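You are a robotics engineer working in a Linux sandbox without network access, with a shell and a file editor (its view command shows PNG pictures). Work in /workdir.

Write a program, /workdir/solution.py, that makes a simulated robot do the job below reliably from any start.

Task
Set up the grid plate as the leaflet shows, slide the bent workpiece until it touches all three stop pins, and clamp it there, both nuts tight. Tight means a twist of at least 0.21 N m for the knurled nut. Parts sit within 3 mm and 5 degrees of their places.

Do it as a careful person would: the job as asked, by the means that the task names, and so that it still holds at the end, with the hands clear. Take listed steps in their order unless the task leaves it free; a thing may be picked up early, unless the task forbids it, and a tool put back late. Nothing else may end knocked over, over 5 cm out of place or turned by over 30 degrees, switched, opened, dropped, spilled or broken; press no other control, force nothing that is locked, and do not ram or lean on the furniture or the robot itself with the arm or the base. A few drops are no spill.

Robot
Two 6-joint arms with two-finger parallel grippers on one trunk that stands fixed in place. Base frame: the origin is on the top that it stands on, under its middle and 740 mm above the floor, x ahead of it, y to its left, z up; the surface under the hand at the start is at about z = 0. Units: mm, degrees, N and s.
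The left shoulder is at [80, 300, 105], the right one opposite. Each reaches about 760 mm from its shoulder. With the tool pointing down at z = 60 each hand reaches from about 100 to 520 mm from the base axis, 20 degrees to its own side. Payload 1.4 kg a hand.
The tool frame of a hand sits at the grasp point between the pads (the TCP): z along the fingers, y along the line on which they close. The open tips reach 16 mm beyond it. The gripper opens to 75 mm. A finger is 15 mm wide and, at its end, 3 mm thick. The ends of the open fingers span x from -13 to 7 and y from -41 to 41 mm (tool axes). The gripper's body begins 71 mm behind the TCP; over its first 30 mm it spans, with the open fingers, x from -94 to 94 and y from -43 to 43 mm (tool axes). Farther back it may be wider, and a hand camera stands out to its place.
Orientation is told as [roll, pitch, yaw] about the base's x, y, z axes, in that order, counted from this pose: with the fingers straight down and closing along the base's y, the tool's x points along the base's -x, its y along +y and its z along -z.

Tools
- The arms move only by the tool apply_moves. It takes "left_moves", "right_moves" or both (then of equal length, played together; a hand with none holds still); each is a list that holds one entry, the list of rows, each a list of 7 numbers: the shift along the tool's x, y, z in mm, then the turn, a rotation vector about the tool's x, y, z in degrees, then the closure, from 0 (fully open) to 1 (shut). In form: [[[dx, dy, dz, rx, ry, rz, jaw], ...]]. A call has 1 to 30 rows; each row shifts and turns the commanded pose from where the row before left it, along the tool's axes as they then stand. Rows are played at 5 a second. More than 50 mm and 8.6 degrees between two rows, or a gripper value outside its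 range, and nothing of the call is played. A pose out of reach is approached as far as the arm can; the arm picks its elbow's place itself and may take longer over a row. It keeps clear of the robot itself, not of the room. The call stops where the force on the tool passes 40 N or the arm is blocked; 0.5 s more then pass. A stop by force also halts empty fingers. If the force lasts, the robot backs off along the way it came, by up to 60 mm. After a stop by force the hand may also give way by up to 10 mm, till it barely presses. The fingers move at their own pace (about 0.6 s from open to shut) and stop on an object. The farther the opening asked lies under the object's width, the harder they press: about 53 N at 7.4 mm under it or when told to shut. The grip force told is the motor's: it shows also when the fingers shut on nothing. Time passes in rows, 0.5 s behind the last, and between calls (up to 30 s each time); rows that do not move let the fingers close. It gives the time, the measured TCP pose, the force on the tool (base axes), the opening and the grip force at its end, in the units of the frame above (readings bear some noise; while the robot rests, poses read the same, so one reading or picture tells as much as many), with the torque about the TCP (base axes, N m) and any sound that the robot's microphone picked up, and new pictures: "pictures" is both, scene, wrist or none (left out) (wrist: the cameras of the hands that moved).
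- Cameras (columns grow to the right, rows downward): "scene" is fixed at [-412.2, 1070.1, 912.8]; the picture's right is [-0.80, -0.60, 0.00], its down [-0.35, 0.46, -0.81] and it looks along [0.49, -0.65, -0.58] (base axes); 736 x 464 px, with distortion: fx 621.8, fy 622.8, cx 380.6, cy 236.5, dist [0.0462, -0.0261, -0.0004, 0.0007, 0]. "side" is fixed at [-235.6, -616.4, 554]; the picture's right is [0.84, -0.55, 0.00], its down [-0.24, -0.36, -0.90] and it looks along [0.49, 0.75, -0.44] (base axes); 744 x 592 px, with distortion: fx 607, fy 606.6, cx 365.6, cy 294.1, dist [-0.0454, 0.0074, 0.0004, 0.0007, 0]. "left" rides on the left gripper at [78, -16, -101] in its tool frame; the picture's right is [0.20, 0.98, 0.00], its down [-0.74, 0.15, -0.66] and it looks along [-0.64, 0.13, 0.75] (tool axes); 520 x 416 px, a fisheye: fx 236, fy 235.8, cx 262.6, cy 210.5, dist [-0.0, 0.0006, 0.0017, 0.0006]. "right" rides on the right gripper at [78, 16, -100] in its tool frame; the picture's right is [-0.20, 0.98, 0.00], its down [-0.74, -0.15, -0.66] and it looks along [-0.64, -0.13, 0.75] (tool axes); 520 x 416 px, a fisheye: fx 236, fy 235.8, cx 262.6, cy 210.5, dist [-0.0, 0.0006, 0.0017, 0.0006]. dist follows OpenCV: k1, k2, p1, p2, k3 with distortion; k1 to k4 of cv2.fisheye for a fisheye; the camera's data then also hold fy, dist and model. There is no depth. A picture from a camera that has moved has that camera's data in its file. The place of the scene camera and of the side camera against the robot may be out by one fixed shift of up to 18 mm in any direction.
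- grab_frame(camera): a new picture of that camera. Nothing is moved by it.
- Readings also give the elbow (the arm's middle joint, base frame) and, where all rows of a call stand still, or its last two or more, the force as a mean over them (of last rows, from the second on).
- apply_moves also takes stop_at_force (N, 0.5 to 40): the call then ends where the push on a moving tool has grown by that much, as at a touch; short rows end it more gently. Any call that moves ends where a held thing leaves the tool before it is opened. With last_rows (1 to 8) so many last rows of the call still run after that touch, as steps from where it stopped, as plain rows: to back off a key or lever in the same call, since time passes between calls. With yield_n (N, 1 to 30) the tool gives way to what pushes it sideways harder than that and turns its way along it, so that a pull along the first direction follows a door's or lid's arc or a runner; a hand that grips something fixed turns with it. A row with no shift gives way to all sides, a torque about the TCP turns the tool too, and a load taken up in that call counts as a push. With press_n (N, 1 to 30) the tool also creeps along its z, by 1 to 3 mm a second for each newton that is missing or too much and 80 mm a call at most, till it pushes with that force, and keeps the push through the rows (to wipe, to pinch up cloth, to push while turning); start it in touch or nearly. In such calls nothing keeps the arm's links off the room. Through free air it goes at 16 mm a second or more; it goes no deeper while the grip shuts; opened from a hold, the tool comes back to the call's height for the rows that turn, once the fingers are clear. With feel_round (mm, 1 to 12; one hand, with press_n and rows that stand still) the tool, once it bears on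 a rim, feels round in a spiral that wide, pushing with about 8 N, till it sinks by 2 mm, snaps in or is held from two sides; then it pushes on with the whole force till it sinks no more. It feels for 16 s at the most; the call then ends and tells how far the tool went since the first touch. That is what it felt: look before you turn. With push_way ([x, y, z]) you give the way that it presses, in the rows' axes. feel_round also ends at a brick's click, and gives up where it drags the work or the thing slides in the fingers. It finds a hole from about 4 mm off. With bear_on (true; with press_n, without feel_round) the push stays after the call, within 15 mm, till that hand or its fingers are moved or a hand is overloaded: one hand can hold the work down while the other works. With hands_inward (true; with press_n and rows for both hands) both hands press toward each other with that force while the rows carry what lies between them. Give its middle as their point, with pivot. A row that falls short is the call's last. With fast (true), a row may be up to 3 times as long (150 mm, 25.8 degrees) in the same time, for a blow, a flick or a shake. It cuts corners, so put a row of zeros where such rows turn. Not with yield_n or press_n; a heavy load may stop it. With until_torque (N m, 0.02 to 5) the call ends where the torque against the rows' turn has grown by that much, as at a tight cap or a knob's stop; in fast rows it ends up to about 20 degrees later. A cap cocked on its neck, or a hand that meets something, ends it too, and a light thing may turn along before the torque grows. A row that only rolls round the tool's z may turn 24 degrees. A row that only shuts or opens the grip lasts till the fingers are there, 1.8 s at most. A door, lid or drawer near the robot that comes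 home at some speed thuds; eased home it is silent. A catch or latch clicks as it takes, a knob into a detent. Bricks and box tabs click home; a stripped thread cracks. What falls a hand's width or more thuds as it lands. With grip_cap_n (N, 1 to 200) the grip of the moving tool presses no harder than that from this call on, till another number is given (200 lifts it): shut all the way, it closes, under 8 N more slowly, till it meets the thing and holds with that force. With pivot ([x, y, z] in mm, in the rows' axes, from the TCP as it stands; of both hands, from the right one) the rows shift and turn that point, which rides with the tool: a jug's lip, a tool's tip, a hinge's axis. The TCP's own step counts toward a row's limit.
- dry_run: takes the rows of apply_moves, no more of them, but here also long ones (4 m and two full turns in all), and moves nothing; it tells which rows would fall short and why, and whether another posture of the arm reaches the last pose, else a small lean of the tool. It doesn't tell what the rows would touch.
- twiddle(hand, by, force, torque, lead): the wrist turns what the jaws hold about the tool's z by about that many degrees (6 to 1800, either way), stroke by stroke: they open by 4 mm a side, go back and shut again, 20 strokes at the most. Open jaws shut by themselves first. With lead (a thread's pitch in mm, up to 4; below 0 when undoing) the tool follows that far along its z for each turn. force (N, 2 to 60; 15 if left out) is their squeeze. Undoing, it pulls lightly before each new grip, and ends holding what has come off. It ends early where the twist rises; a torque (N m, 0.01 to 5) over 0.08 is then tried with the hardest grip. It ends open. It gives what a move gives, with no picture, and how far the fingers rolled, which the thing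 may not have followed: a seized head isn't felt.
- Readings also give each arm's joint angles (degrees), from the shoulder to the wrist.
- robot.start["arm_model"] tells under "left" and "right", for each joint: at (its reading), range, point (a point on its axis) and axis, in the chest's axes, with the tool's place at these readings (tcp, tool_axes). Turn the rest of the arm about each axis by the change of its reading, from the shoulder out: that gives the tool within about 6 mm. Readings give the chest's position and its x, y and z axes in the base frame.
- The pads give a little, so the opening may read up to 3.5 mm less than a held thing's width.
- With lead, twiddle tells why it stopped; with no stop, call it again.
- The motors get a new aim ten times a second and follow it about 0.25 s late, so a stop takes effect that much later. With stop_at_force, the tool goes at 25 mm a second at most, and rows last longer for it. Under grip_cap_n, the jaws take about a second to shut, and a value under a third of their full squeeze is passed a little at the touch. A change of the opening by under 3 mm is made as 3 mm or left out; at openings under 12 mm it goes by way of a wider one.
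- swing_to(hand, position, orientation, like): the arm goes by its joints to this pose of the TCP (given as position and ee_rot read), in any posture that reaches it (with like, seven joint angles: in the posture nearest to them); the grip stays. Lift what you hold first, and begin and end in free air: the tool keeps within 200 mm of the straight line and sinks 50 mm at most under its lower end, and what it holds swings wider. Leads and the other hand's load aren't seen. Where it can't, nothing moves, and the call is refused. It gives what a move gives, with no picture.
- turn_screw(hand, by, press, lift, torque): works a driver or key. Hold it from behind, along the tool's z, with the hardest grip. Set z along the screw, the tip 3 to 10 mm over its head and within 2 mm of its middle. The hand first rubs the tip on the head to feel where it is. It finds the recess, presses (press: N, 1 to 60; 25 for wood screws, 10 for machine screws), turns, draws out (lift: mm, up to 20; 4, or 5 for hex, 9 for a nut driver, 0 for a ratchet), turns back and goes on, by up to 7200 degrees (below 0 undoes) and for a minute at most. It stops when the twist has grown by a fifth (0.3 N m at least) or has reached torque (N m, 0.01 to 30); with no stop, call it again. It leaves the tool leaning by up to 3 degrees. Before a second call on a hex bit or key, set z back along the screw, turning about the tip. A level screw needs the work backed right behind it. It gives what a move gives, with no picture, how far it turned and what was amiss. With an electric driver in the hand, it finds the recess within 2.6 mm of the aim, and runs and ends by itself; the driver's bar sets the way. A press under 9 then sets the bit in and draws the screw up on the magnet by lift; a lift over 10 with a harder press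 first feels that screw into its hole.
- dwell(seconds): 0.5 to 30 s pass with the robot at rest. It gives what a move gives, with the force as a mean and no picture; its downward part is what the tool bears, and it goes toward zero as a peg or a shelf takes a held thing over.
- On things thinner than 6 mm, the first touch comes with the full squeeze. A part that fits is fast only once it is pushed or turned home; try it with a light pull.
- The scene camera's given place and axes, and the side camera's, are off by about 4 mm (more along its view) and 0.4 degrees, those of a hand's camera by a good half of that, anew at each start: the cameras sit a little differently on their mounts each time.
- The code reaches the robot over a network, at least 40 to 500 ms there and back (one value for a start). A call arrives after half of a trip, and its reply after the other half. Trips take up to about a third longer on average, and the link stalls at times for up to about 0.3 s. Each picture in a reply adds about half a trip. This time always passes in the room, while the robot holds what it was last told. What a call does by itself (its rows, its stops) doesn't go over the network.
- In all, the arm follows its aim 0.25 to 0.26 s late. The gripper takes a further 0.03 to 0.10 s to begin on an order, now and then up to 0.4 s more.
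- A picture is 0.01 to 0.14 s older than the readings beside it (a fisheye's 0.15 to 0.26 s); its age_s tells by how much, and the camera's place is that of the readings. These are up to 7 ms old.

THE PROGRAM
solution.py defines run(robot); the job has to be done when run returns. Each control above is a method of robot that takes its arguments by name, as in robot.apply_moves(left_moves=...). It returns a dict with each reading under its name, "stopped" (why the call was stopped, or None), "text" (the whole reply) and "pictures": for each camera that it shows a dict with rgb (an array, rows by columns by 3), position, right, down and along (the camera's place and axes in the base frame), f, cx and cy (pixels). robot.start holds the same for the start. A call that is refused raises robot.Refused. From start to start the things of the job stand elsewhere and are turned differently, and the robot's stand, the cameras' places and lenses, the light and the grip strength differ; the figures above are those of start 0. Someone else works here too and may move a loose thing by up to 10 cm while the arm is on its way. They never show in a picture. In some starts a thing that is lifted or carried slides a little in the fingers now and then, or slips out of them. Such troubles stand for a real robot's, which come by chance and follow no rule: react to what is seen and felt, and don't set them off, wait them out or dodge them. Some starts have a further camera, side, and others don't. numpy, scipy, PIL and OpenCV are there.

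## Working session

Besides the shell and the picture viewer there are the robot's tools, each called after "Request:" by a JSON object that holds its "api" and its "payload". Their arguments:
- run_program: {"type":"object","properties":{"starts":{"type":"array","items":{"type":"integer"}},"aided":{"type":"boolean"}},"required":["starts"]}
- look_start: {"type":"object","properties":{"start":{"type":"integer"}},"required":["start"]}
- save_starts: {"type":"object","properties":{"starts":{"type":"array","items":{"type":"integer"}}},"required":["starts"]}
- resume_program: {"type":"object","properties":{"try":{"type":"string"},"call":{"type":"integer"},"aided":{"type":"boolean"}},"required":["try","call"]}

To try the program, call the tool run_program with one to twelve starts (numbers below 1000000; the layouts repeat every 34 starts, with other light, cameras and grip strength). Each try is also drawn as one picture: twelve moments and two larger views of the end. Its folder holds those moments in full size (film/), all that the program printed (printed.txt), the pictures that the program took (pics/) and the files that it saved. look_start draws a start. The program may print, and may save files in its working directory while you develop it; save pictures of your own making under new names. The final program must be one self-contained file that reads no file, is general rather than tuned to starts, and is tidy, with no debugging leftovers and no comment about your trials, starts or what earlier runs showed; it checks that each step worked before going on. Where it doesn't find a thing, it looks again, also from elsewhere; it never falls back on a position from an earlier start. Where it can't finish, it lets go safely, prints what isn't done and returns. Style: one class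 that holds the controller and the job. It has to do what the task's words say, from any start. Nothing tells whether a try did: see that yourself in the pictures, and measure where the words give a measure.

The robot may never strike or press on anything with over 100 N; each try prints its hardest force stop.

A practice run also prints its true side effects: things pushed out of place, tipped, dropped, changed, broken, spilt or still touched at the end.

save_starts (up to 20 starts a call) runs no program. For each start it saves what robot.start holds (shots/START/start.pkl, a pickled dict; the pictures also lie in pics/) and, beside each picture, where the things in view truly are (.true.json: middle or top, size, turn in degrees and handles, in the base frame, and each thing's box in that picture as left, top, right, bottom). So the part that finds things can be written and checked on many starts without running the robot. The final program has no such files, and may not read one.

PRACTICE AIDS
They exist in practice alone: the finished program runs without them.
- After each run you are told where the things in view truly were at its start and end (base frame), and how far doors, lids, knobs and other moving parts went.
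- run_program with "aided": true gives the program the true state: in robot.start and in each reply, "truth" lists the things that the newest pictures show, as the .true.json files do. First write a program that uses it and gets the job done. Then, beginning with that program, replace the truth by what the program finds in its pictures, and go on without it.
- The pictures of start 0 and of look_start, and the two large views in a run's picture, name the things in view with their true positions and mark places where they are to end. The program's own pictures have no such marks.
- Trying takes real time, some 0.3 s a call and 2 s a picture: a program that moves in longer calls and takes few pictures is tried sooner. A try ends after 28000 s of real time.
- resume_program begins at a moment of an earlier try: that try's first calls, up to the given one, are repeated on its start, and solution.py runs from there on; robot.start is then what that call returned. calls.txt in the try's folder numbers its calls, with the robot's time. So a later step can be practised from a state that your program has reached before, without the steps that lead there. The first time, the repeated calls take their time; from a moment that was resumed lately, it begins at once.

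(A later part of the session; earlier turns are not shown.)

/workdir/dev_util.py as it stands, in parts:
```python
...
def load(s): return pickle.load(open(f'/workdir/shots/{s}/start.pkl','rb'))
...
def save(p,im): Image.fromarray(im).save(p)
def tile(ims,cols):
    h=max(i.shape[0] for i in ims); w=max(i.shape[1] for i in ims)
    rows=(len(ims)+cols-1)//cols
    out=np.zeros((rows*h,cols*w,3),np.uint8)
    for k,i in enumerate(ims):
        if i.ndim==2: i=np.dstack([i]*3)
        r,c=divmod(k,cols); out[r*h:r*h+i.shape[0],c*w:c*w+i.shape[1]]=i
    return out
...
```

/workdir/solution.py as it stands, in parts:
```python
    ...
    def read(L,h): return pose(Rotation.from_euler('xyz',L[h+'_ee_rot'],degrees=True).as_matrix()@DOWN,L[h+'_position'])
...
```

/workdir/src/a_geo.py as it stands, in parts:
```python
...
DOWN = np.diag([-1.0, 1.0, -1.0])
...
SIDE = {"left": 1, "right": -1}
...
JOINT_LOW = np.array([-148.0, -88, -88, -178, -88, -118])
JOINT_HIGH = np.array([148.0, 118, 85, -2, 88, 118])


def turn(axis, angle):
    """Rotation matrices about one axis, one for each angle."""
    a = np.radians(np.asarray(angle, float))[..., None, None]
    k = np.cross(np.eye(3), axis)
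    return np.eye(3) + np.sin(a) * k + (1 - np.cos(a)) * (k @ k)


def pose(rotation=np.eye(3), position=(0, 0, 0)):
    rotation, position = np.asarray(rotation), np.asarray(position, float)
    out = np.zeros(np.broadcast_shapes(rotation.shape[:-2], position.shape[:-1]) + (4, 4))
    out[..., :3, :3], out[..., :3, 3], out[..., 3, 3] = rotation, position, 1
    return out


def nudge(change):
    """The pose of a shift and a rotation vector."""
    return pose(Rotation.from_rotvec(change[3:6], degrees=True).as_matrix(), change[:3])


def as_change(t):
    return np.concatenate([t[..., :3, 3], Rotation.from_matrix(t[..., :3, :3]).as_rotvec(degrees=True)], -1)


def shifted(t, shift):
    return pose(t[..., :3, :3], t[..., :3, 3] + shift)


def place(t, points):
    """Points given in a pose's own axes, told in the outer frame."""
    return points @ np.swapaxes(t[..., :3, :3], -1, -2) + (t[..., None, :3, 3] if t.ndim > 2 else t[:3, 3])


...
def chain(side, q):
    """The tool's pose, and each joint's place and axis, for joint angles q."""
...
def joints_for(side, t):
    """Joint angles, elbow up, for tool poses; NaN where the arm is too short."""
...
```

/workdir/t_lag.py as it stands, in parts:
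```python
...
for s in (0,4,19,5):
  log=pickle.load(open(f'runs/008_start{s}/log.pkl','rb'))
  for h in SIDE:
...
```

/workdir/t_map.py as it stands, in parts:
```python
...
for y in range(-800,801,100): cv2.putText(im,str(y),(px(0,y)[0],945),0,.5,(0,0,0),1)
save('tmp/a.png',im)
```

```bash
cd /workdir && cat > src/c_arm.py <<'EOF'

class Fixturer:
    """Drives both arms, keeps a model of the bench and does the job."""

    def __init__(self, robot):
        self.robot = robot
        self.arms = [self.new_arm(name) for name in SIDE]
        self.plate = None

    # ---- Arms

    def new_arm(self, name):
        start = self.robot.start
        tool = read_pose(start, name)
        q = joints_for(SIDE[name], tool)
        mount = np.linalg.inv(tool) @ camera_pose(start["pictures"][name])
        return Record(name=name, side=SIDE[name], q=q, aim=q.copy(), slack=0.0, jaw=0.0, force=np.zeros(3),
                      width=start[name + "_width"], given_mount=mount, mount=mount, errors=ERROR_MEAN.copy(),
                      sightings=[], held=None)

    def note(self, arm, tool):
        q = joints_for(arm.side, tool)
        arm.slack = np.clip(arm.slack + (q[0] - arm.q[0]) / ERROR_MEAN[-1], -1, 1)
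        arm.q = q

    def take_reply(self, reply):
        for arm in self.arms:
            self.note(arm, read_pose(reply, arm.name))
            arm.width = reply[arm.name + "_width"]
            arm.force = np.array(reply.get(arm.name + "_mean force", reply[arm.name + "_wrist_force"]))
        return reply

    def joints(self, arm):
        return true_joints(arm.errors, arm.q, arm.slack)

    def tool(self, arm, q=None):
        return shifted(chain(arm.side, self.joints(arm) if q is None else q)[0], arm.errors[6:9])

    def solve(self, arm, tool):
        return joints_for(arm.side, shifted(tool, -arm.errors[6:9]))

    def aims(self, arm, path):
        """Commands that lead each joint by as much as its friction and play hold it back."""
        at, lead, slack, out = self.joints(arm), arm.aim - arm.q, arm.slack, []
        for q in path:
            way = np.sign(q - at) * (np.abs(q - at) > 0.03)
            ahead = np.where(np.abs(q - at) > 1.5, FRICTION, np.maximum(way * lead, 0.8 * FRICTION))
            lead, at, slack = np.where(way, way * ahead, lead), np.where(way, q, at), way[0] or slack
            out.append(at + lead - true_joints(arm.errors, np.zeros(6), slack))
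        return np.array(out)

    def play(self, paths, **options):
        """Moves arms along (arm, joint path) pairs of equal length. Tells why they stopped short, if they did."""
        plans = [(arm, self.aims(arm, path)) for arm, path in paths]
        for first in range(0, len(plans[0][1]), 30):
            moves, before = {}, [arm.q for arm, _ in plans]
            for arm, aims in plans:
                poses = chain(arm.side, np.vstack([arm.aim, aims[first:first + 30]]))[0]
                steps = as_change(np.linalg.inv(poses[:-1]) @ poses[1:])
                moves[arm.name + "_moves"] = [[[*step, arm.jaw] for step in steps.tolist()]]
                arm.aim = aims[first:first + 30][-1]
            self.reply = self.take_reply(self.robot.apply_moves(pictures="none", **moves, **options))
            if self.reply["stopped"]:
                for arm, _ in plans:
                    arm.aim = arm.q.copy()
                return self.reply["stopped"]
        return None

    def resync(self, arm, way):
        """After a free move, mends the reckoned command of joints where it is plainly off."""
        usual = way * FRICTION
        off = np.abs(arm.aim - arm.q - usual) > np.where(way, 0.45, 0.45 + FRICTION)
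        arm.aim = np.where(off, arm.q + usual, arm.aim)

    def sweep(self, arm, goal, rows=None):
        """A joint path to a goal that starts and ends gently."""
        start = self.joints(arm)
        poses = self.tool(arm, np.linspace(start, goal, 21))
        steps = as_change(np.linalg.inv(poses[:-1]) @ poses[1:])
        need = 20 * max(np.linalg.norm(steps[:, :3], axis=1).max() / 36, np.linalg.norm(steps[:, 3:], axis=1).max() / 6.5)
        rows = rows or int(need) + 3
        speed = np.minimum(np.minimum(np.arange(rows) + 1, np.arange(rows, 0, -1)), 3)
        return start + np.outer(np.cumsum(speed) / speed.sum(), goal - start)

    def swing(self, goals):
        """Takes arms to (arm, joint angles) goals through free air."""
        rows = max(len(self.sweep(arm, goal)) for arm, goal in goals)
        ways = [np.sign(goal - self.joints(arm)) * (np.abs(goal - self.joints(arm)) > 1.5) for arm, goal in goals]
        stopped = self.play([(arm, self.sweep(arm, goal, rows)) for arm, goal in goals])
        for (arm, _), way in zip(goals, ways):
            self.resync(arm, way)
        return stopped

    def line(self, arm, goal, step):
        """The joint path that takes the tool straight to a pose, in steps of so many mm."""
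        start = self.tool(arm)
        change = as_change(np.linalg.inv(start) @ goal)
        rows = int(max(np.linalg.norm(change[:3]) / step, np.linalg.norm(change[3:]) / 4)) + 1
        return self.solve(arm, np.array([start @ nudge(change * (k + 1) / rows) for k in range(rows)]))

    def settle(self, arm, goal, within=0.5, tries=6):
        """Creeps up on a near pose till the readings agree with it."""
        for _ in range(tries):
            miss = as_change(np.linalg.inv(goal) @ self.tool(arm))
            if np.linalg.norm(miss[:3]) < within and np.linalg.norm(miss[3:]) < within:
                return True
            self.play([(arm, self.line(arm, goal, 10))])
        return False

    def look(self, arm):
        picture = self.robot.grab_frame(camera=arm.name)["pictures"][arm.name]
        self.note(arm, camera_pose(picture) @ np.linalg.inv(arm.given_mount))
        return Record(arm=arm, rgb=picture["rgb"], q=arm.q, slack=arm.slack, width=arm.width,
                      lens=(picture["f"], picture["fy"], picture["cx"], picture["cy"], *picture["dist"]),
                      others=[(other, other.q) for other in self.arms])
EOF
cat >> src/a_geo.py <<'EOF'

def read_pose(reply, name):
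    angles = Rotation.from_euler("xyz", reply[name + "_ee_rot"], degrees=True)
    return pose(angles.as_matrix() @ DOWN, reply[name + "_position"])


def camera_pose(picture):
    axes = np.array([picture["right"], picture["down"], picture["along"]]).T
    return pose(Rotation.from_matrix(axes).as_matrix(), picture["position"])


def true_joints(errors, q, slack):
    return q + errors[:6] - errors[-1] * np.multiply.outer(slack, np.eye(6)[0])

EOF
python3 - <<'EOF'
p='/workdir/src/a_geo.py'; s=open(p).read()
s=s.replace('''JOINT_HIGH = np.array([148.0, 118, 85, -2, 88, 118])
''','''JOINT_HIGH = np.array([148.0, 118, 85, -2, 88, 118])
FRICTION = np.array([0.27, 0.43, 0.6, 0.45, 0.45, 0.48])
# An arm's unknowns: six joint offsets, a shift of its base, a turn of its camera, the play of its first joint.
ERROR_MEAN = np.array([0.0] * 12 + [0.2])
ERROR_SPREAD = np.array([2.5] * 6 + [3.0] * 3 + [0.3] * 3 + [0.08])
SURVEY = np.array([[5, -10, 20, -25, -35, 105], [-12, -25, 32, -8, -35, 80], [42, -10, 20, -25, -35, 100],
                   [85, -25, 30, -10, -35, 100], [50, 5, 0, -5, 25, -95], [-22, -8, 10, -12, 30, -100]], float)
''')
open(p,'w').write(s)
EOF
cat > exp2.py <<'EOF'
import pickle
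def dump(name,views):
    pickle.dump([dict(hand=v.arm.name,rgb=v.rgb,q=v.q,slack=v.slack,width=v.width,lens=v.lens,others=[q for _,q in v.others],mount=v.arm.given_mount) for v in views],open(name,'wb'))
def run(robot):
    f=Fixturer(robot); views=[]
    for q in SURVEY:
        st=f.swing([(a,q*[a.side,1,1,1,a.side,a.side]) for a in f.arms])
        if st or 'short' in f.reply['text']: print(st,f.reply['text'][:300])
        views+=[f.look(a) for a in f.arms]
    dump('survey.pkl',views)
    pickle.dump(robot.start,open('start.pkl','wb'))
    if True:
        rng=np.random.default_rng(0); a=f.arms[0]; out=[]
        for k in range(4):
            G=pose(turn(Z,rng.uniform(-40,40))@turn(Y,rng.uniform(-25,0))@DOWN,[rng.uniform(230,350),rng.uniform(150,400),110])
            f.swing([(a,f.solve(a,G))]); e=[np.linalg.norm(f.tool(a)[:3,3]-G[:3,3])]
            for d in ([0,0,0],[1,0,0],[0,1,0],[0,0,-3],[0,0,-12]):
                G=shifted(G,d)
                for i in range(4 if d[2]==0 else 1):
                    f.play([(a,f.line(a,G,3))]); e.append(np.linalg.norm((f.tool(a)[:3,3]-G[:3,3])[:2 if d[2] else 3]))
            print(' '.join(f'{x:.1f}' for x in e))
EOF
cat src/a_geo.py src/c_arm.py exp2.py > solution.py; python3 -c "
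exec(open('src/a_geo.py').read())
np.set_printoptions(suppress=True,precision=0)
T=chain(1,SURVEY)[0]; print(np.c_[T[:,:3,3],place(T,np.array([[78,-16,-100.]]))[:,0]])"
```

```text
[[355. 195. 205. 358. 194. 333.]
 [184. 140. 188. 182. 132. 316.]
 [357. 391. 204. 356. 386. 332.]
 [206. 469. 199. 211. 487. 325.]
 [166. 598. 200. 138. 609. 324.]
 [357. 310. 226. 342. 337. 350.]]
```

Request:
{"api": "run_program", "payload": {"starts": [0,2,3,12,25,29]}}

```text
start 0: the program ran to its end; ended at 88 s after 79 calls; force stops 0; side effects: none; picture: runs/009_start0/film.png
truly, at the start (base frame, mm): rest pad middle [460.0, 477.0, 15.0], turned -156.0 degrees; rest pad middle [392.0, 191.0, 15.0], turned 142.0 degrees; rest pad middle [393.0, 279.0, 15.0], turned 138.0 degrees; stop pin middle [277.0, 598.0, 28.0], turned -51.0 degrees; stop pin middle [181.0, 339.0, 28.0], turned 46.0 degrees; stop pin middle [431.0, 413.0, 28.0], turned 0.0 degrees; bent steel workpiece middle [395.0, -64.0, 17.0], turned -92.0 degrees; spacer sleeve middle [84.0, 55.0, 9.0], turned -154.0 degrees; clamp strap middle [328.0, -189.0, 5.0], turned 97.0 degrees; spacer sleeve middle [101.0, 182.0, 9.0], turned 32.0 degrees; clamp strap middle [177.0, -117.0, 5.0], turned 48.0 degrees; knurled nut middle [303.0, -60.0, 9.0], turned 98.0 degrees; knurled nut middle [56.0, 130.0, 9.0], turned 21.0 degrees; leaflet middle [571.0, 192.0, 133.0], turned -94.0 degrees; parts bin middle [590.0, -320.0, 63.0], turned -87.0 degrees; rubber mallet middle [630.0, 620.0, 29.0], turned -82.0 degrees
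truly, at the end (base frame, mm): rest pad middle [460.0, 477.0, 15.0], turned -156.0 degrees; rest pad middle [392.0, 191.0, 15.0], turned 142.0 degrees; rest pad middle [393.0, 279.0, 15.0], turned 138.0 degrees; stop pin middle [277.0, 598.0, 28.0], turned -51.0 degrees; stop pin middle [181.0, 339.0, 28.0], turned 46.0 degrees; stop pin middle [431.0, 413.0, 28.0], turned 0.0 degrees; bent steel workpiece middle [395.0, -64.0, 17.0], turned -92.0 degrees; spacer sleeve middle [84.0, 55.0, 9.0], turned -154.0 degrees; clamp strap middle [328.0, -189.0, 5.0], turned 97.0 degrees; spacer sleeve middle [101.0, 182.0, 9.0], turned 32.0 degrees; clamp strap middle [177.0, -117.0, 5.0], turned 48.0 degrees; knurled nut middle [303.0, -60.0, 9.0], turned 98.0 degrees; knurled nut middle [56.0, 130.0, 9.0], turned 21.0 degrees; leaflet middle [571.0, 192.0, 133.0], turned -94.0 degrees; parts bin middle [590.0, -320.0, 63.0], turned -87.0 degrees
2.0 1.4 1.2 1.7 1.5 2.9 2.2 1.0 1.8 2.1 2.8 1.8 1.9 3.0 0.7
1.7 1.8 1.7 2.0 1.7 2.3 1.6 1.6 2.2 1.2 2.0 1.4 1.6 0.3 0.4
2.4 2.0 1.1 2.7 1.1 2.0 3.6 1.0 2.0 2.0 2.1 1.5 1.5 1.9 1.6
4.4 2.1 2.5 1.1 0.9 3.8 1.4 2.1 1.9 2.8 1.4 1.2 3.4 1.3 0.1

start 2: the program ran to its end; ended at 91 s after 79 calls; force stops 0; side effects: none; picture: runs/009_start2/film.png
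truly, at the start (base frame, mm): rest pad middle [91.0, 30.0, 15.0], turned 2.0 degrees; rest pad middle [279.0, 14.0, 15.0], turned -154.0 degrees; rest pad middle [267.0, 255.0, 15.0], turned -79.0 degrees; stop pin middle [205.0, -184.0, 28.0], turned -173.0 degrees; stop pin middle [474.0, -18.0, 28.0], turned 93.0 degrees; stop pin middle [157.0, -109.0, 28.0], turned 118.0 degrees; bent steel workpiece middle [736.0, -181.0, 17.0], turned 62.0 degrees; spacer sleeve middle [259.0, -308.0, 9.0], turned -112.0 degrees; clamp strap middle [670.0, -333.0, 5.0], turned -66.0 degrees; spacer sleeve middle [422.0, -559.0, 9.0], turned -65.0 degrees; clamp strap middle [553.0, -431.0, 5.0], turned -30.0 degrees; knurled nut middle [302.0, -343.0, 9.0], turned -72.0 degrees; knurled nut middle [672.0, -470.0, 9.0], turned 40.0 degrees; rubber mallet middle [325.0, 424.0, 29.0], turned -37.0 degrees; leaflet middle [597.0, 107.0, 133.0], turned -39.0 degrees
truly, at the end (base frame, mm): rest pad middle [91.0, 30.0, 15.0], turned 2.0 degrees; rest pad middle [279.0, 14.0, 15.0], turned -154.0 degrees; rest pad middle [267.0, 255.0, 15.0], turned -79.0 degrees; stop pin middle [205.0, -184.0, 28.0], turned -173.0 degrees; stop pin middle [474.0, -18.0, 28.0], turned 93.0 degrees; stop pin middle [157.0, -109.0, 28.0], turned 118.0 degrees; bent steel workpiece middle [736.0, -181.0, 17.0], turned 62.0 degrees; spacer sleeve middle [259.0, -308.0, 9.0], turned -112.0 degrees; clamp strap middle [670.0, -333.0, 5.0], turned -66.0 degrees; spacer sleeve middle [422.0, -559.0, 9.0], turned -65.0 degrees; clamp strap middle [553.0, -431.0, 5.0], turned -30.0 degrees; knurled nut middle [302.0, -343.0, 9.0], turned -72.0 degrees; knurled nut middle [672.0, -470.0, 9.0],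 turned 40.0 degrees; rubber mallet middle [325.0, 424.0, 29.0], turned -37.0 degrees; leaflet middle [597.0, 107.0, 133.0], turned -39.0 degrees
0.9 0.7 1.4 0.3 0.8 1.2 1.0 1.4 1.6 0.5 1.2 1.3 1.1 0.7 0.9
2.5 0.7 0.7 1.9 0.1 1.3 1.3 1.4 1.0 1.1 1.5 0.9 0.7 0.3 0.4
2.1 2.2 2.2 0.7 1.5 0.9 1.5 0.8 1.6 0.7 1.2 2.8 0.7 0.7 1.2
1.8 1.2 0.9 1.6 2.6 2.1 1.5 0.5 1.5 0.3 0.8 2.0 0.9 0.9 1.2

start 3: the program ran to its end; ended at 84 s after 79 calls; force stops 0; side effects: none; picture: runs/009_start3/film.png
truly, at the start (base frame, mm): rest pad middle [331.0, 783.0, 15.0], turned -77.0 degrees; rest pad middle [343.0, 724.0, 15.0], turned -130.0 degrees; rest pad middle [90.0, 495.0, 15.0], turned -56.0 degrees; stop pin middle [474.0, 453.0, 28.0], turned 156.0 degrees; stop pin middle [279.0, 691.0, 8.0], turned -174.0 degrees; stop pin middle [442.0, 298.0, 28.0], turned 150.0 degrees; bent steel workpiece middle [338.0, -193.0, 17.0], turned -14.0 degrees; spacer sleeve middle [161.0, 122.0, 9.0], turned 58.0 degrees; clamp strap middle [146.0, 220.0, 5.0], turned -147.0 degrees; spacer sleeve middle [124.0, -171.0, 9.0], turned 87.0 degrees; clamp strap middle [307.0, -49.0, 5.0], turned 65.0 degrees; knurled nut middle [156.0, 322.0, 9.0], turned 102.0 degrees; knurled nut middle [51.0, 76.0, 9.0], turned 122.0 degrees; leaflet middle [624.0, 199.0, 133.0], turned -102.0 degrees; parts bin middle [640.0, -220.0, 63.0], turned -87.0 degrees
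truly, at the end (base frame, mm): rest pad middle [331.0, 783.0, 15.0], turned -77.0 degrees; rest pad middle [343.0, 724.0, 15.0], turned -130.0 degrees; rest pad middle [90.0, 495.0, 15.0], turned -56.0 degrees; stop pin middle [474.0, 453.0, 28.0], turned 156.0 degrees; stop pin middle [279.0, 691.0, 8.0], turned -174.0 degrees; stop pin middle [442.0, 298.0, 28.0], turned 150.0 degrees; bent steel workpiece middle [338.0, -193.0, 17.0], turned -14.0 degrees; spacer sleeve middle [161.0, 122.0, 9.0], turned 58.0 degrees; clamp strap middle [146.0, 220.0, 5.0], turned -147.0 degrees; spacer sleeve middle [124.0, -171.0, 9.0], turned 87.0 degrees; clamp strap middle [307.0, -49.0, 5.0], turned 65.0 degrees; knurled nut middle [156.0, 322.0, 9.0], turned 102.0 degrees; knurled nut middle [51.0, 76.0, 9.0], turned 122.0 degrees; leaflet middle [624.0, 199.0, 133.0], turned -102.0 degrees; parts bin middle [640.0, -220.0, 63.0], turned -87.0 degrees
2.5 1.7 1.3 0.6 1.1 0.7 0.7 0.8 1.8 0.8 0.8 1.6 1.0 1.1 0.2
1.0 0.7 2.4 1.5 0.8 1.2 0.8 0.3 1.3 1.0 0.6 0.3 0.7 0.6 0.6
0.8 1.3 0.4 1.9 1.7 1.4 1.6 1.8 1.5 1.2 0.9 0.8 0.6 0.6 0.9
1.0 0.7 0.4 0.5 0.8 1.0 0.9 1.4 0.9 0.8 1.2 1.4 1.3 1.2 0.6

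start 12: the program ran to its end; ended at 84 s after 79 calls; force stops 0; side effects: none; picture: runs/009_start12/film.png
truly, at the start (base frame, mm): rest pad middle [270.0, 220.0, 23.0], turned 45.0 degrees; rest pad middle [166.0, 338.0, 15.0], turned 168.0 degrees; rest pad middle [283.0, 624.0, 15.0], turned -137.0 degrees; stop pin middle [113.0, 456.0, 28.0], turned -12.0 degrees; stop pin middle [440.0, 595.0, 28.0], turned 59.0 degrees; stop pin middle [134.0, 205.0, 8.0], turned 66.0 degrees; bent steel workpiece middle [449.0, -74.0, 17.0], turned -95.0 degrees; spacer sleeve middle [340.0, -151.0, 9.0], turned -159.0 degrees; clamp strap middle [100.0, 39.0, 5.0], turned 9.0 degrees; spacer sleeve middle [472.0, 237.0, 9.0], turned -117.0 degrees; clamp strap middle [182.0, -274.0, 5.0], turned -152.0 degrees; knurled nut middle [196.0, -49.0, 9.0], turned -168.0 degrees; knurled nut middle [102.0, -76.0, 9.0], turned -44.0 degrees; parts bin middle [640.0, -320.0, 63.0], turned -87.0 degrees; leaflet middle [637.0, 141.0, 133.0], turned -90.0 degrees; rubber mallet middle [680.0, 620.0, 29.0], turned -82.0 degrees
truly, at the end (base frame, mm): rest pad middle [270.0, 220.0, 23.0], turned 45.0 degrees; rest pad middle [166.0, 338.0, 15.0], turned 168.0 degrees; rest pad middle [283.0, 624.0, 15.0], turned -137.0 degrees; stop pin middle [113.0, 456.0, 28.0], turned -12.0 degrees; stop pin middle [440.0, 595.0, 28.0], turned 59.0 degrees; stop pin middle [134.0, 205.0, 8.0], turned 66.0 degrees; bent steel workpiece middle [449.0, -74.0, 17.0], turned -95.0 degrees; spacer sleeve middle [340.0, -151.0, 9.0], turned -159.0 degrees; clamp strap middle [100.0, 39.0, 5.0], turned 9.0 degrees; spacer sleeve middle [472.0, 237.0, 9.0],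 turned -117.0 degrees; clamp strap middle [182.0, -274.0, 5.0], turned -152.0 degrees; knurled nut middle [196.0, -49.0, 9.0], turned -168.0 degrees; knurled nut middle [102.0, -76.0, 9.0], turned -44.0 degrees; leaflet middle [637.0, 141.0, 133.0], turned -90.0 degrees; parts bin middle [640.0, -320.0, 63.0], turned -87.0 degrees
3.3 1.4 0.8 1.6 1.7 0.6 1.2 2.9 1.6 1.3 1.8 2.3 1.3 1.2 0.9
1.2 0.6 1.9 1.1 1.5 1.4 0.7 1.8 1.6 2.1 2.0 1.6 1.3 2.0 1.8
1.3 1.8 3.3 1.0 1.9 1.3 0.7 1.2 1.3 1.4 0.5 1.7 0.7 0.9 0.1
1.1 1.9 0.6 0.2 1.8 1.7 1.0 1.1 0.7 2.0 1.9 1.2 1.4 0.5 1.4

start 25: the program ran to its end; ended at 92 s after 79 calls; force stops 0; side effects: none; picture: runs/009_start25/film.png
truly, at the start (base frame, mm): rest pad middle [137.0, -1.0, 15.0], turned -142.0 degrees; rest pad middle [133.0, 89.0, 15.0], turned 98.0 degrees; rest pad middle [458.0, -63.0, 15.0], turned 85.0 degrees; stop pin middle [306.0, -45.0, 16.0], turned 8.0 degrees; stop pin middle [347.0, 196.0, 28.0], turned -162.0 degrees; stop pin middle [503.0, -151.0, 28.0], turned -141.0 degrees; bent steel workpiece middle [413.0, -487.0, 17.0], turned 54.0 degrees; spacer sleeve middle [172.0, -663.0, 9.0], turned 111.0 degrees; clamp strap middle [372.0, -643.0, 5.0], turned -139.0 degrees; spacer sleeve middle [487.0, -324.0, 9.0], turned -83.0 degrees; clamp strap middle [303.0, -657.0, 5.0], turned 24.0 degrees; knurled nut middle [249.0, -412.0, 9.0], turned 30.0 degrees; knurled nut middle [173.0, -516.0, 9.0], turned 71.0 degrees; leaflet middle [643.0, -277.0, 133.0], turned -92.0 degrees; rubber mallet middle [680.0, 220.0, 29.0], turned -82.0 degrees
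truly, at the end (base frame, mm): rest pad middle [137.0, -1.0, 15.0], turned -142.0 degrees; rest pad middle [133.0, 89.0, 15.0], turned 98.0 degrees; rest pad middle [458.0, -63.0, 15.0], turned 85.0 degrees; stop pin middle [306.0, -45.0, 16.0], turned 8.0 degrees; stop pin middle [347.0, 196.0, 28.0], turned -162.0 degrees; stop pin middle [503.0, -151.0, 28.0], turned -141.0 degrees; bent steel workpiece middle [413.0, -487.0, 17.0], turned 54.0 degrees; spacer sleeve middle [172.0, -663.0, 9.0], turned 111.0 degrees; clamp strap middle [372.0, -643.0, 5.0], turned -139.0 degrees; spacer sleeve middle [487.0, -324.0, 9.0], turned -83.0 degrees; clamp strap middle [303.0, -657.0, 5.0], turned 24.0 degrees; knurled nut middle [249.0, -412.0, 9.0], turned 30.0 degrees; knurled nut middle [173.0, -516.0, 9.0], turned 71.0 degrees; leaflet middle [643.0, -277.0, 133.0], turned -92.0 degrees; rubber mallet middle [680.0, 220.0, 29.0], turned -82.0 degrees
2.1 1.6 1.1 2.6 2.3 2.0 1.4 1.3 2.9 2.6 2.3 1.2 1.5 0.6 0.5
3.0 0.9 0.9 1.4 0.4 3.9 2.8 0.7 1.3 1.3 0.9 1.0 0.9 0.6 0.4
3.1 1.5 1.6 2.5 0.8 2.8 1.0 1.0 1.0 1.8 2.4 2.2 2.4 1.4 1.4
2.7 0.7 0.9 1.1 1.4 1.0 0.4 0.9 0.9 2.2 1.6 3.2 2.7 0.1 1.1

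start 29: the program ran to its end; ended at 107 s after 79 calls; force stops 0; side effects: none; picture: runs/009_start29/film.png
truly, at the start (base frame, mm): rest pad middle [411.0, 327.0, 15.0], turned 173.0 degrees; rest pad middle [464.0, 23.0, 13.0], turned -90.0 degrees; rest pad middle [124.0, -30.0, 15.0], turned 19.0 degrees; stop pin middle [80.0, 153.0, 8.0], turned 6.0 degrees; stop pin middle [452.0, 213.0, 28.0], turned 99.0 degrees; stop pin middle [161.0, 203.0, 28.0], turned 106.0 degrees; bent steel workpiece middle [339.0, -268.0, 17.0], turned -92.0 degrees; spacer sleeve middle [244.0, -398.0, 9.0], turned -114.0 degrees; clamp strap middle [380.0, -419.0, 5.0], turned -67.0 degrees; spacer sleeve middle [445.0, -69.0, 9.0], turned -55.0 degrees; clamp strap middle [181.0, -242.0, 5.0], turned -110.0 degrees; knurled nut middle [186.0, -300.0, 9.0], turned -107.0 degrees; knurled nut middle [82.0, -93.0, 9.0], turned 154.0 degrees; leaflet middle [594.0, -64.0, 133.0], turned -84.0 degrees; rubber mallet middle [680.0, 420.0, 29.0], turned -82.0 degrees; parts bin middle [640.0, -520.0, 63.0], turned -87.0 degrees
truly, at the end (base frame, mm): rest pad middle [411.0, 327.0, 15.0], turned 173.0 degrees; rest pad middle [464.0, 23.0, 13.0], turned -90.0 degrees; rest pad middle [124.0, -30.0, 15.0], turned 19.0 degrees; stop pin middle [80.0, 153.0, 8.0], turned 6.0 degrees; stop pin middle [452.0, 213.0, 28.0], turned 99.0 degrees; stop pin middle [161.0, 203.0, 28.0], turned 106.0 degrees; bent steel workpiece middle [339.0, -268.0, 17.0], turned -92.0 degrees; spacer sleeve middle [244.0, -398.0, 9.0], turned -114.0 degrees; clamp strap middle [380.0, -419.0, 5.0], turned -67.0 degrees; spacer sleeve middle [445.0, -69.0, 9.0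], turned -55.0 degrees; clamp strap middle [181.0, -242.0, 5.0], turned -110.0 degrees; knurled nut middle [186.0, -300.0, 9.0], turned -107.0 degrees; knurled nut middle [82.0, -93.0, 9.0], turned 154.0 degrees; leaflet middle [594.0, -64.0, 133.0], turned -84.0 degrees; rubber mallet middle [680.0, 420.0, 29.0], turned -82.0 degrees; parts bin middle [640.0, -520.0, 63.0], turned -87.0 degrees
0.3 1.9 1.6 0.8 0.3 1.9 0.9 0.5 1.5 1.2 0.6 2.0 1.6 1.1 0.9
2.2 0.4 1.7 1.1 0.4 1.5 0.8 0.5 0.4 0.9 0.8 2.2 2.0 2.2 0.1
2.2 0.7 1.5 1.3 1.6 1.5 0.6 0.3 0.4 2.0 0.1 1.4 1.7 1.6 0.7
1.8 0.9 0.4 2.3 0.3 0.5 1.6 1.5 0.3 1.6 0.8 2.4 1.0 1.2 1.2
```

```bash
cd /workdir && cat > exp3.py <<'EOF'
import pickle
def run(robot):
    f=Fixturer(robot); log=[]; rng=np.random.default_rng(0)
    def go(aims,tag):
        moves={}
        for a in f.arms:
            A=np.array(aims)*[a.side,1,1,1,a.side,a.side]; P=chain(a.side,np.vstack([a.aim,A]))[0]; moves[a.name+'_moves']=[np.c_[as_change(np.linalg.inv(P[:-1])@P[1:]),np.zeros(len(A))].tolist()]; a.aim=A[-1]
        f.take_reply(robot.apply_moves(pictures='none',**moves))
        log.append((tag,np.array(aims[-1]),[a.q*[a.side,1,1,1,a.side,a.side] for a in f.arms]))
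    G=pose(turn(Y,-10)@DOWN,[310,300,120]); q0=joints_for(1,G)
    for a in f.arms:
        f.take_reply(robot.swing_to(hand=a.name,position=[310,300*a.side,120],orientation=[0,-10,0])); a.aim=q0.copy()
    d=np.array([1,1,-1,1,1,1.])
    go([q0-2*d],'x'); go([q0],'x')
    for k in range(1,25): go([q0+d*.06*k],'ramp')
    for k in range(1,25): go([q0+d*(1.44-.1*k)],'back')
    for k in range(10): go([q0-d*1.5]*3+[q0+d*.05*k],'step')
    for k in range(10): go([q0+d*1.5]*3+[q0+d*.05*k],'step2')
    for k in range(10): go([q0+d*.1*k+d*FRICTION*s for s in (3,-2.6,2.2,-1.9,1.6,-1.4,1.2,-1,.8,-.6,.4,0)],'dither')
    for k in range(10): go([q0+d*.1*k+d*FRICTION*s for s in np.repeat((2,-1.7,1.4,-1.2,1,-.8,.6,-.4,0),2)],'dither2')
    for k in range(6): go([q0+d*.5],'still')
    pickle.dump(log,open('log.pkl','wb'))
EOF
cat src/a_geo.py src/c_arm.py exp3.py > solution.py
```

```text
(no output)
```

Request:
{"api": "run_program", "payload": {"starts": [0]}}

```text
start 0: the program ran to its end; ended at 148 s after 98 calls; force stops 0; side effects: none; picture: runs/010_start0/film.png
truly, at the start (base frame, mm): rest pad middle [460.0, 477.0, 15.0], turned -156.0 degrees; rest pad middle [392.0, 191.0, 15.0], turned 142.0 degrees; rest pad middle [393.0, 279.0, 15.0], turned 138.0 degrees; stop pin middle [277.0, 598.0, 28.0], turned -51.0 degrees; stop pin middle [181.0, 339.0, 28.0], turned 46.0 degrees; stop pin middle [431.0, 413.0, 28.0], turned 0.0 degrees; bent steel workpiece middle [395.0, -64.0, 17.0], turned -92.0 degrees; spacer sleeve middle [84.0, 55.0, 9.0], turned -154.0 degrees; clamp strap middle [328.0, -189.0, 5.0], turned 97.0 degrees; spacer sleeve middle [101.0, 182.0, 9.0], turned 32.0 degrees; clamp strap middle [177.0, -117.0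, 5.0], turned 48.0 degrees; knurled nut middle [303.0, -60.0, 9.0], turned 98.0 degrees; knurled nut middle [56.0, 130.0, 9.0], turned 21.0 degrees; leaflet middle [571.0, 192.0, 133.0], turned -94.0 degrees; parts bin middle [590.0, -320.0, 63.0], turned -87.0 degrees; rubber mallet middle [630.0, 620.0, 29.0], turned -82.0 degrees
truly, at the end (base frame, mm): rest pad middle [460.0, 477.0, 15.0], turned -156.0 degrees; rest pad middle [392.0, 191.0, 15.0], turned 142.0 degrees; rest pad middle [393.0, 279.0, 15.0], turned 138.0 degrees; stop pin middle [277.0, 598.0, 28.0], turned -51.0 degrees; stop pin middle [181.0, 339.0, 28.0], turned 46.0 degrees; stop pin middle [431.0, 413.0, 28.0], turned 0.0 degrees; bent steel workpiece middle [395.0, -64.0, 17.0], turned -92.0 degrees; spacer sleeve middle [84.0, 55.0, 9.0], turned -154.0 degrees; clamp strap middle [328.0, -189.0, 5.0], turned 97.0 degrees; spacer sleeve middle [101.0, 182.0, 9.0], turned 32.0 degrees; clamp strap middle [177.0, -117.0, 5.0], turned 48.0 degrees; knurled nut middle [303.0, -60.0, 9.0], turned 98.0 degrees; knurled nut middle [56.0, 130.0, 9.0], turned 21.0 degrees; leaflet middle [571.0, 192.0, 133.0], turned -94.0 degrees; parts bin middle [590.0, -320.0, 63.0], turned -87.0 degrees; rubber mallet middle [630.0, 620.0, 29.0], turned -82.0 degrees
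```

```bash
cd /workdir && cat > t_lag2.py <<'EOF'
exec(open('src/a_geo.py').read())
import pickle,sys
import matplotlib; matplotlib.use('Agg'); import matplotlib.pyplot as plt
log=pickle.load(open(sys.argv[1]+'/log.pkl','rb'))[2:]
A=np.array([r[1] for r in log]); Q=np.array([r[2] for r in log])
fig,ax=plt.subplots(6,1,figsize=(16,13))
for j in range(6):
    ax[j].plot(A[:,j],'k.-'); ax[j].plot(Q[:,0,j],'r.-'); ax[j].plot(Q[:,1,j],'b.-'); ax[j].grid()
plt.tight_layout(); plt.savefig('tmp/a.png',dpi=90)
EOF
python3 t_lag2.py runs/010_start0
```

```text
Traceback (most recent call last):
  File "/workdir/t_lag2.py", line 3, in <module>
    import matplotlib; matplotlib.use('Agg'); import matplotlib.pyplot as plt
    ^^^^^^^^^^^^^^^^^
ModuleNotFoundError: No module named 'matplotlib'
```

```bash
cd /workdir && cat >> dev_util.py <<'EOF'
def plot(series,w=1500,h=170):
    im=np.full((h,w,3),255,np.uint8); lo=min(np.min(s) for s in series); hi=max(np.max(s) for s in series)+1e-9
    for s,c in zip(series,[(0,0,0),(255,0,0),(0,0,255),(0,160,0),(200,0,200)]):
        P=np.c_[40+np.arange(len(s))*(w-50)/max(1,len(s)-1),h-8-(np.asarray(s)-lo)/(hi-lo)*(h-16)].astype(int)
        cv2.polylines(im,[P],False,c,1,cv2.LINE_AA)
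        for p in P: cv2.circle(im,tuple(p),2,c,-1)
    cv2.putText(im,f'{hi:.2f}',(0,12),0,.4,(0,0,0)); cv2.putText(im,f'{lo:.2f}',(0,h-4),0,.4,(0,0,0)); im[-1]=128
    return im
EOF
cat > t_lag2.py <<'EOF'
from dev_util import *
import sys
log=pickle.load(open(sys.argv[1]+'/log.pkl','rb'))[2:]
A=np.array([r[1] for r in log]); Q=np.array([r[2] for r in log])
save('tmp/a.png',np.vstack([plot([A[:,j],Q[:,0,j],Q[:,1,j]]) for j in range(6)]))
EOF
python3 t_lag2.py runs/010_start0
```

```text
(no output)
```

View /workdir/tmp/a.png

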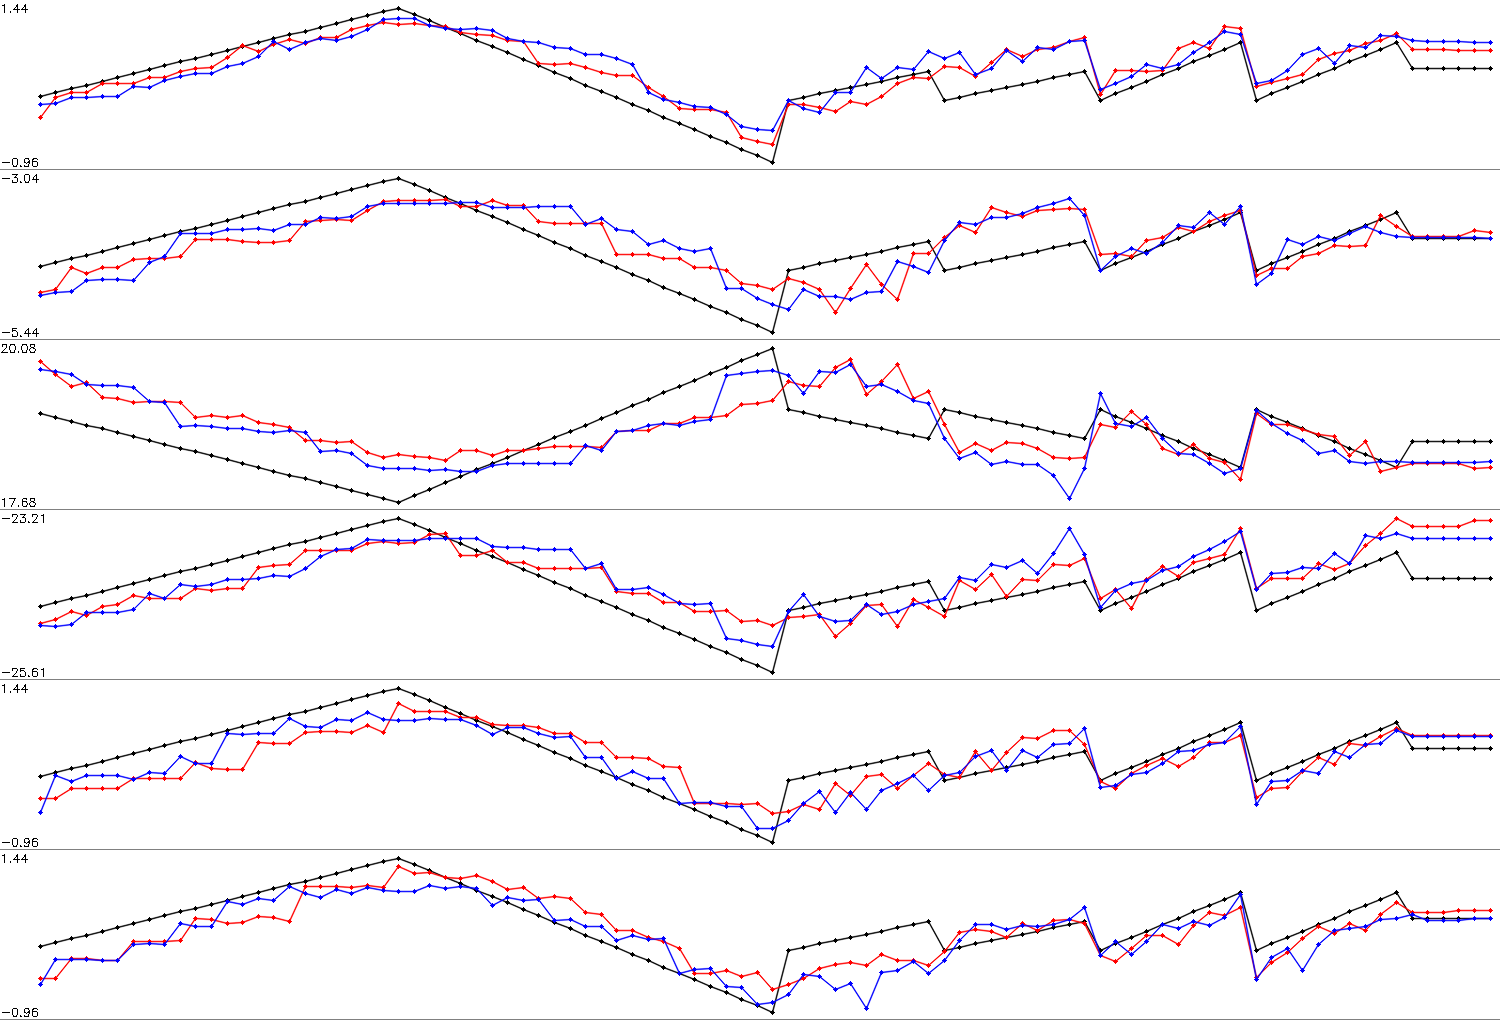

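```bash
cd /workdir
python3 -c "
from dev_util import *
V=pickle.load(open('runs/009_start25/survey.pkl','rb'))
save('tmp/a.png',tile([v['rgb'] for v in V[0::2]+V[1::2]],3))"
```

```text
(no output)
```

View /workdir/tmp/a.png

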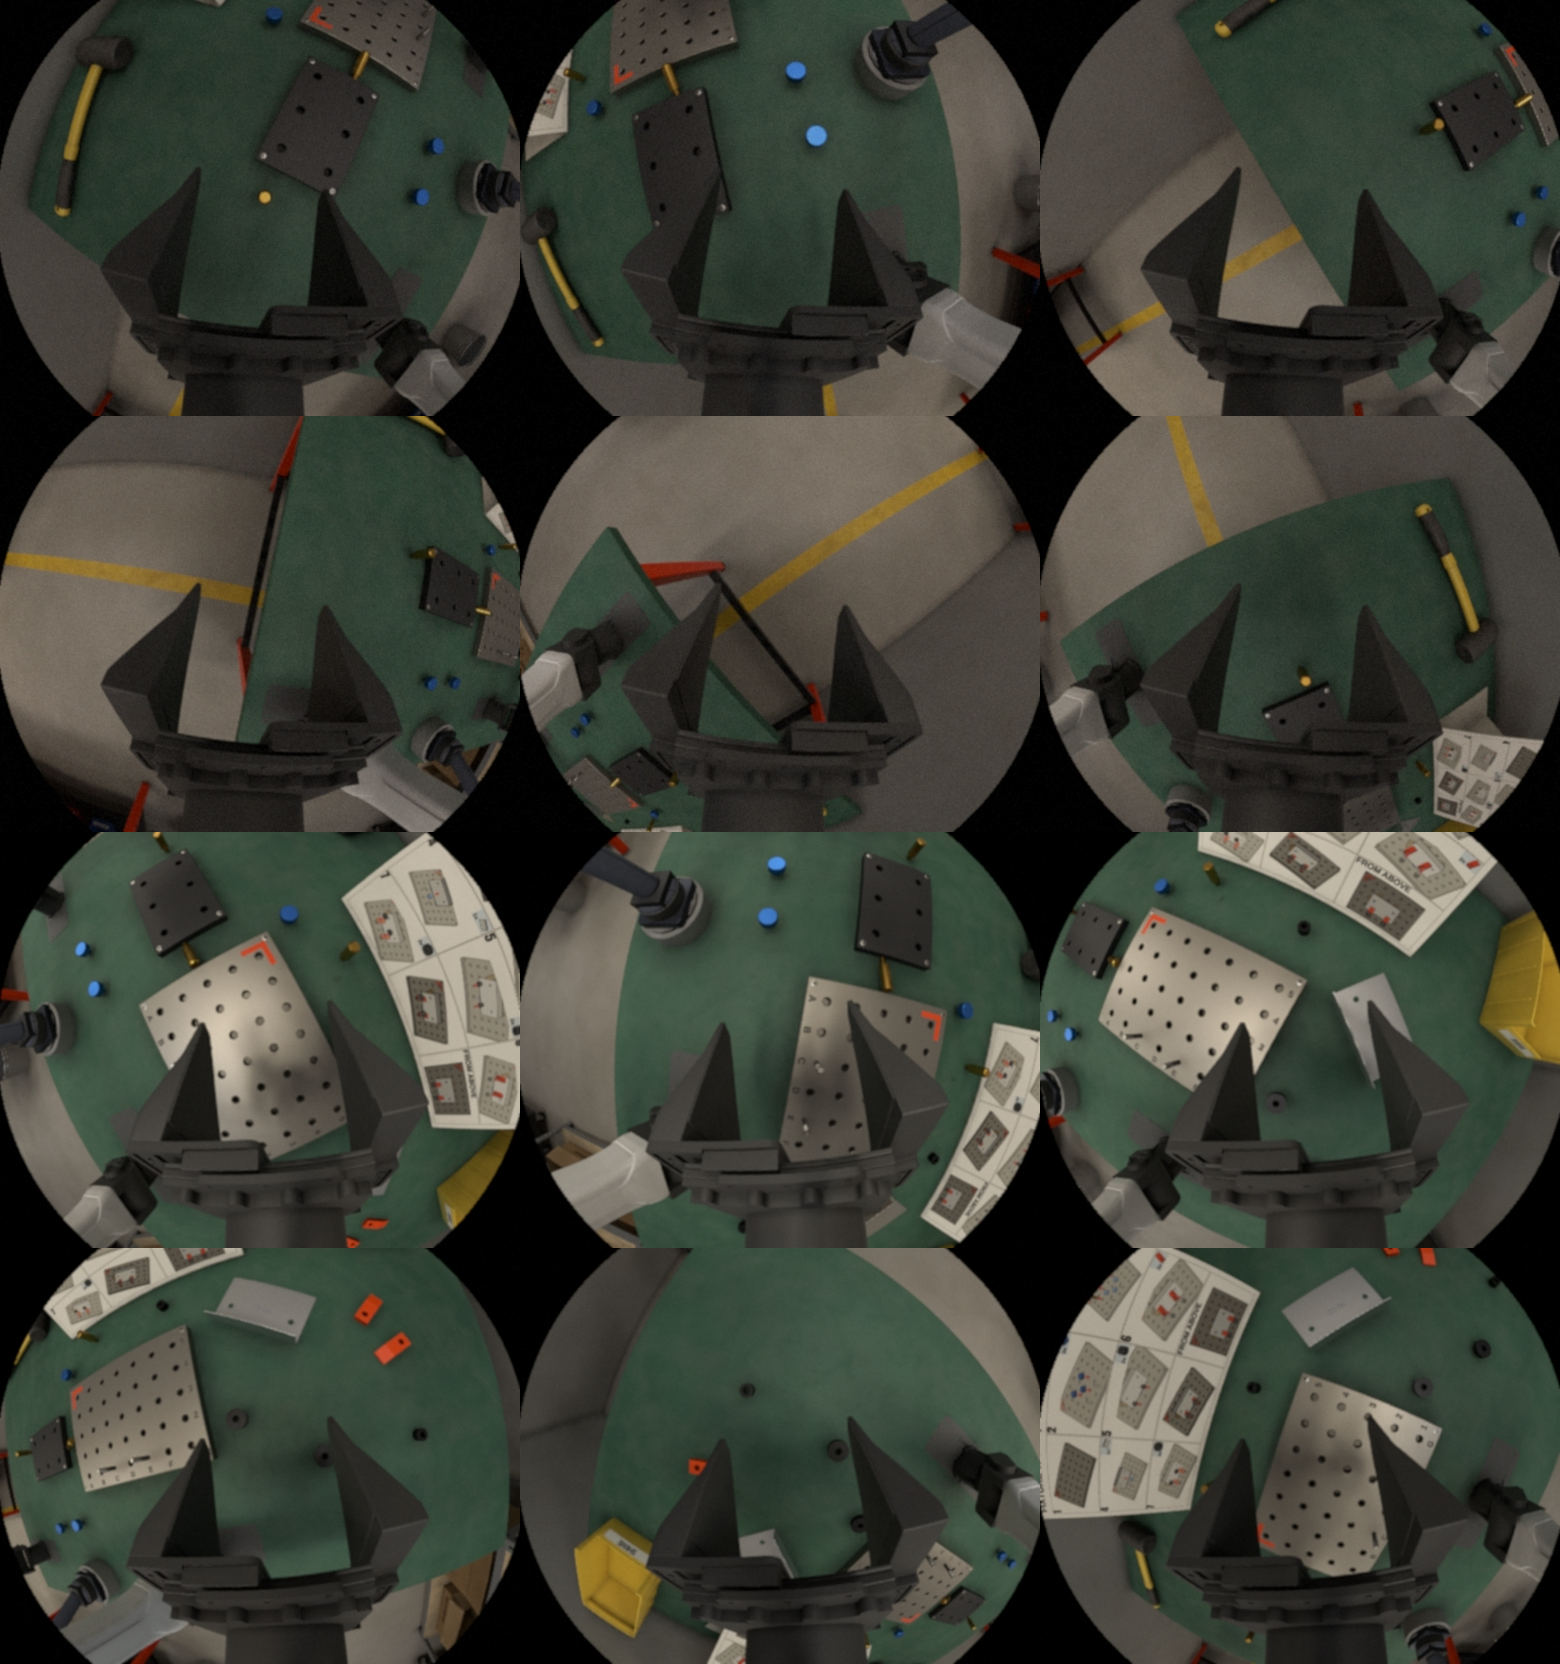

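```bash
cd /workdir && cat > t_col.py <<'EOF'
from dev_util import *
np.set_printoptions(suppress=True,linewidth=180,precision=2)
rows=[]
for s in range(34):
    S=load(s)
    for h in ('left','right'):
        im=cv2.GaussianBlur(S['pictures'][h]['rgb'].astype(np.float32),(0,0),1.5); L=np.log(im+6); c=np.dstack([L[...,0]-L[...,1],L[...,2]-L[...,1]])
        n=np.median(c[340:410,215:305].reshape(-1,2),0); nb=np.median(im[340:410,215:305]); d=c-n
        g=(d[...,0]<-.2)&(d[...,1]<-.05)&(d[...,1]>-.45)&(im[...,1]>20); t=np.median(d[g],0)
        w=(im.min(2)>np.percentile(im.min(2),90)); wc=np.median(d[w],0)
        rows.append([s,*n,nb,*t,np.median(im[g][:,1]),*(np.percentile(d[g],84,0)-np.percentile(d[g],16,0))/2,*wc,g.mean()])
rows=np.array(rows); print('s neutral(2) lum table(2) lum spread(2) white(2) frac'); print(np.percentile(rows,[0,10,50,90,100],0))
EOF
python3 t_col.py
```

```text
s neutral(2) lum table(2) lum spread(2) white(2) frac
[[  0.    -0.12  -0.11  18.79  -0.33  -0.19  49.68   0.03   0.01  -0.02  -0.07   0.2 ]
 [  3.    -0.03  -0.05  24.06  -0.32  -0.18  60.97   0.03   0.01  -0.    -0.06   0.22]
 [ 16.5    0.02  -0.    30.48  -0.31  -0.17  69.64   0.04   0.02   0.01  -0.04   0.32]
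 [ 30.     0.07   0.05  40.23  -0.3   -0.16  83.11   0.04   0.02   0.03  -0.02   0.38]
 [ 33.     0.11   0.1   56.11  -0.29  -0.15 111.94   0.04   0.02   0.03  -0.01   0.42]]
```

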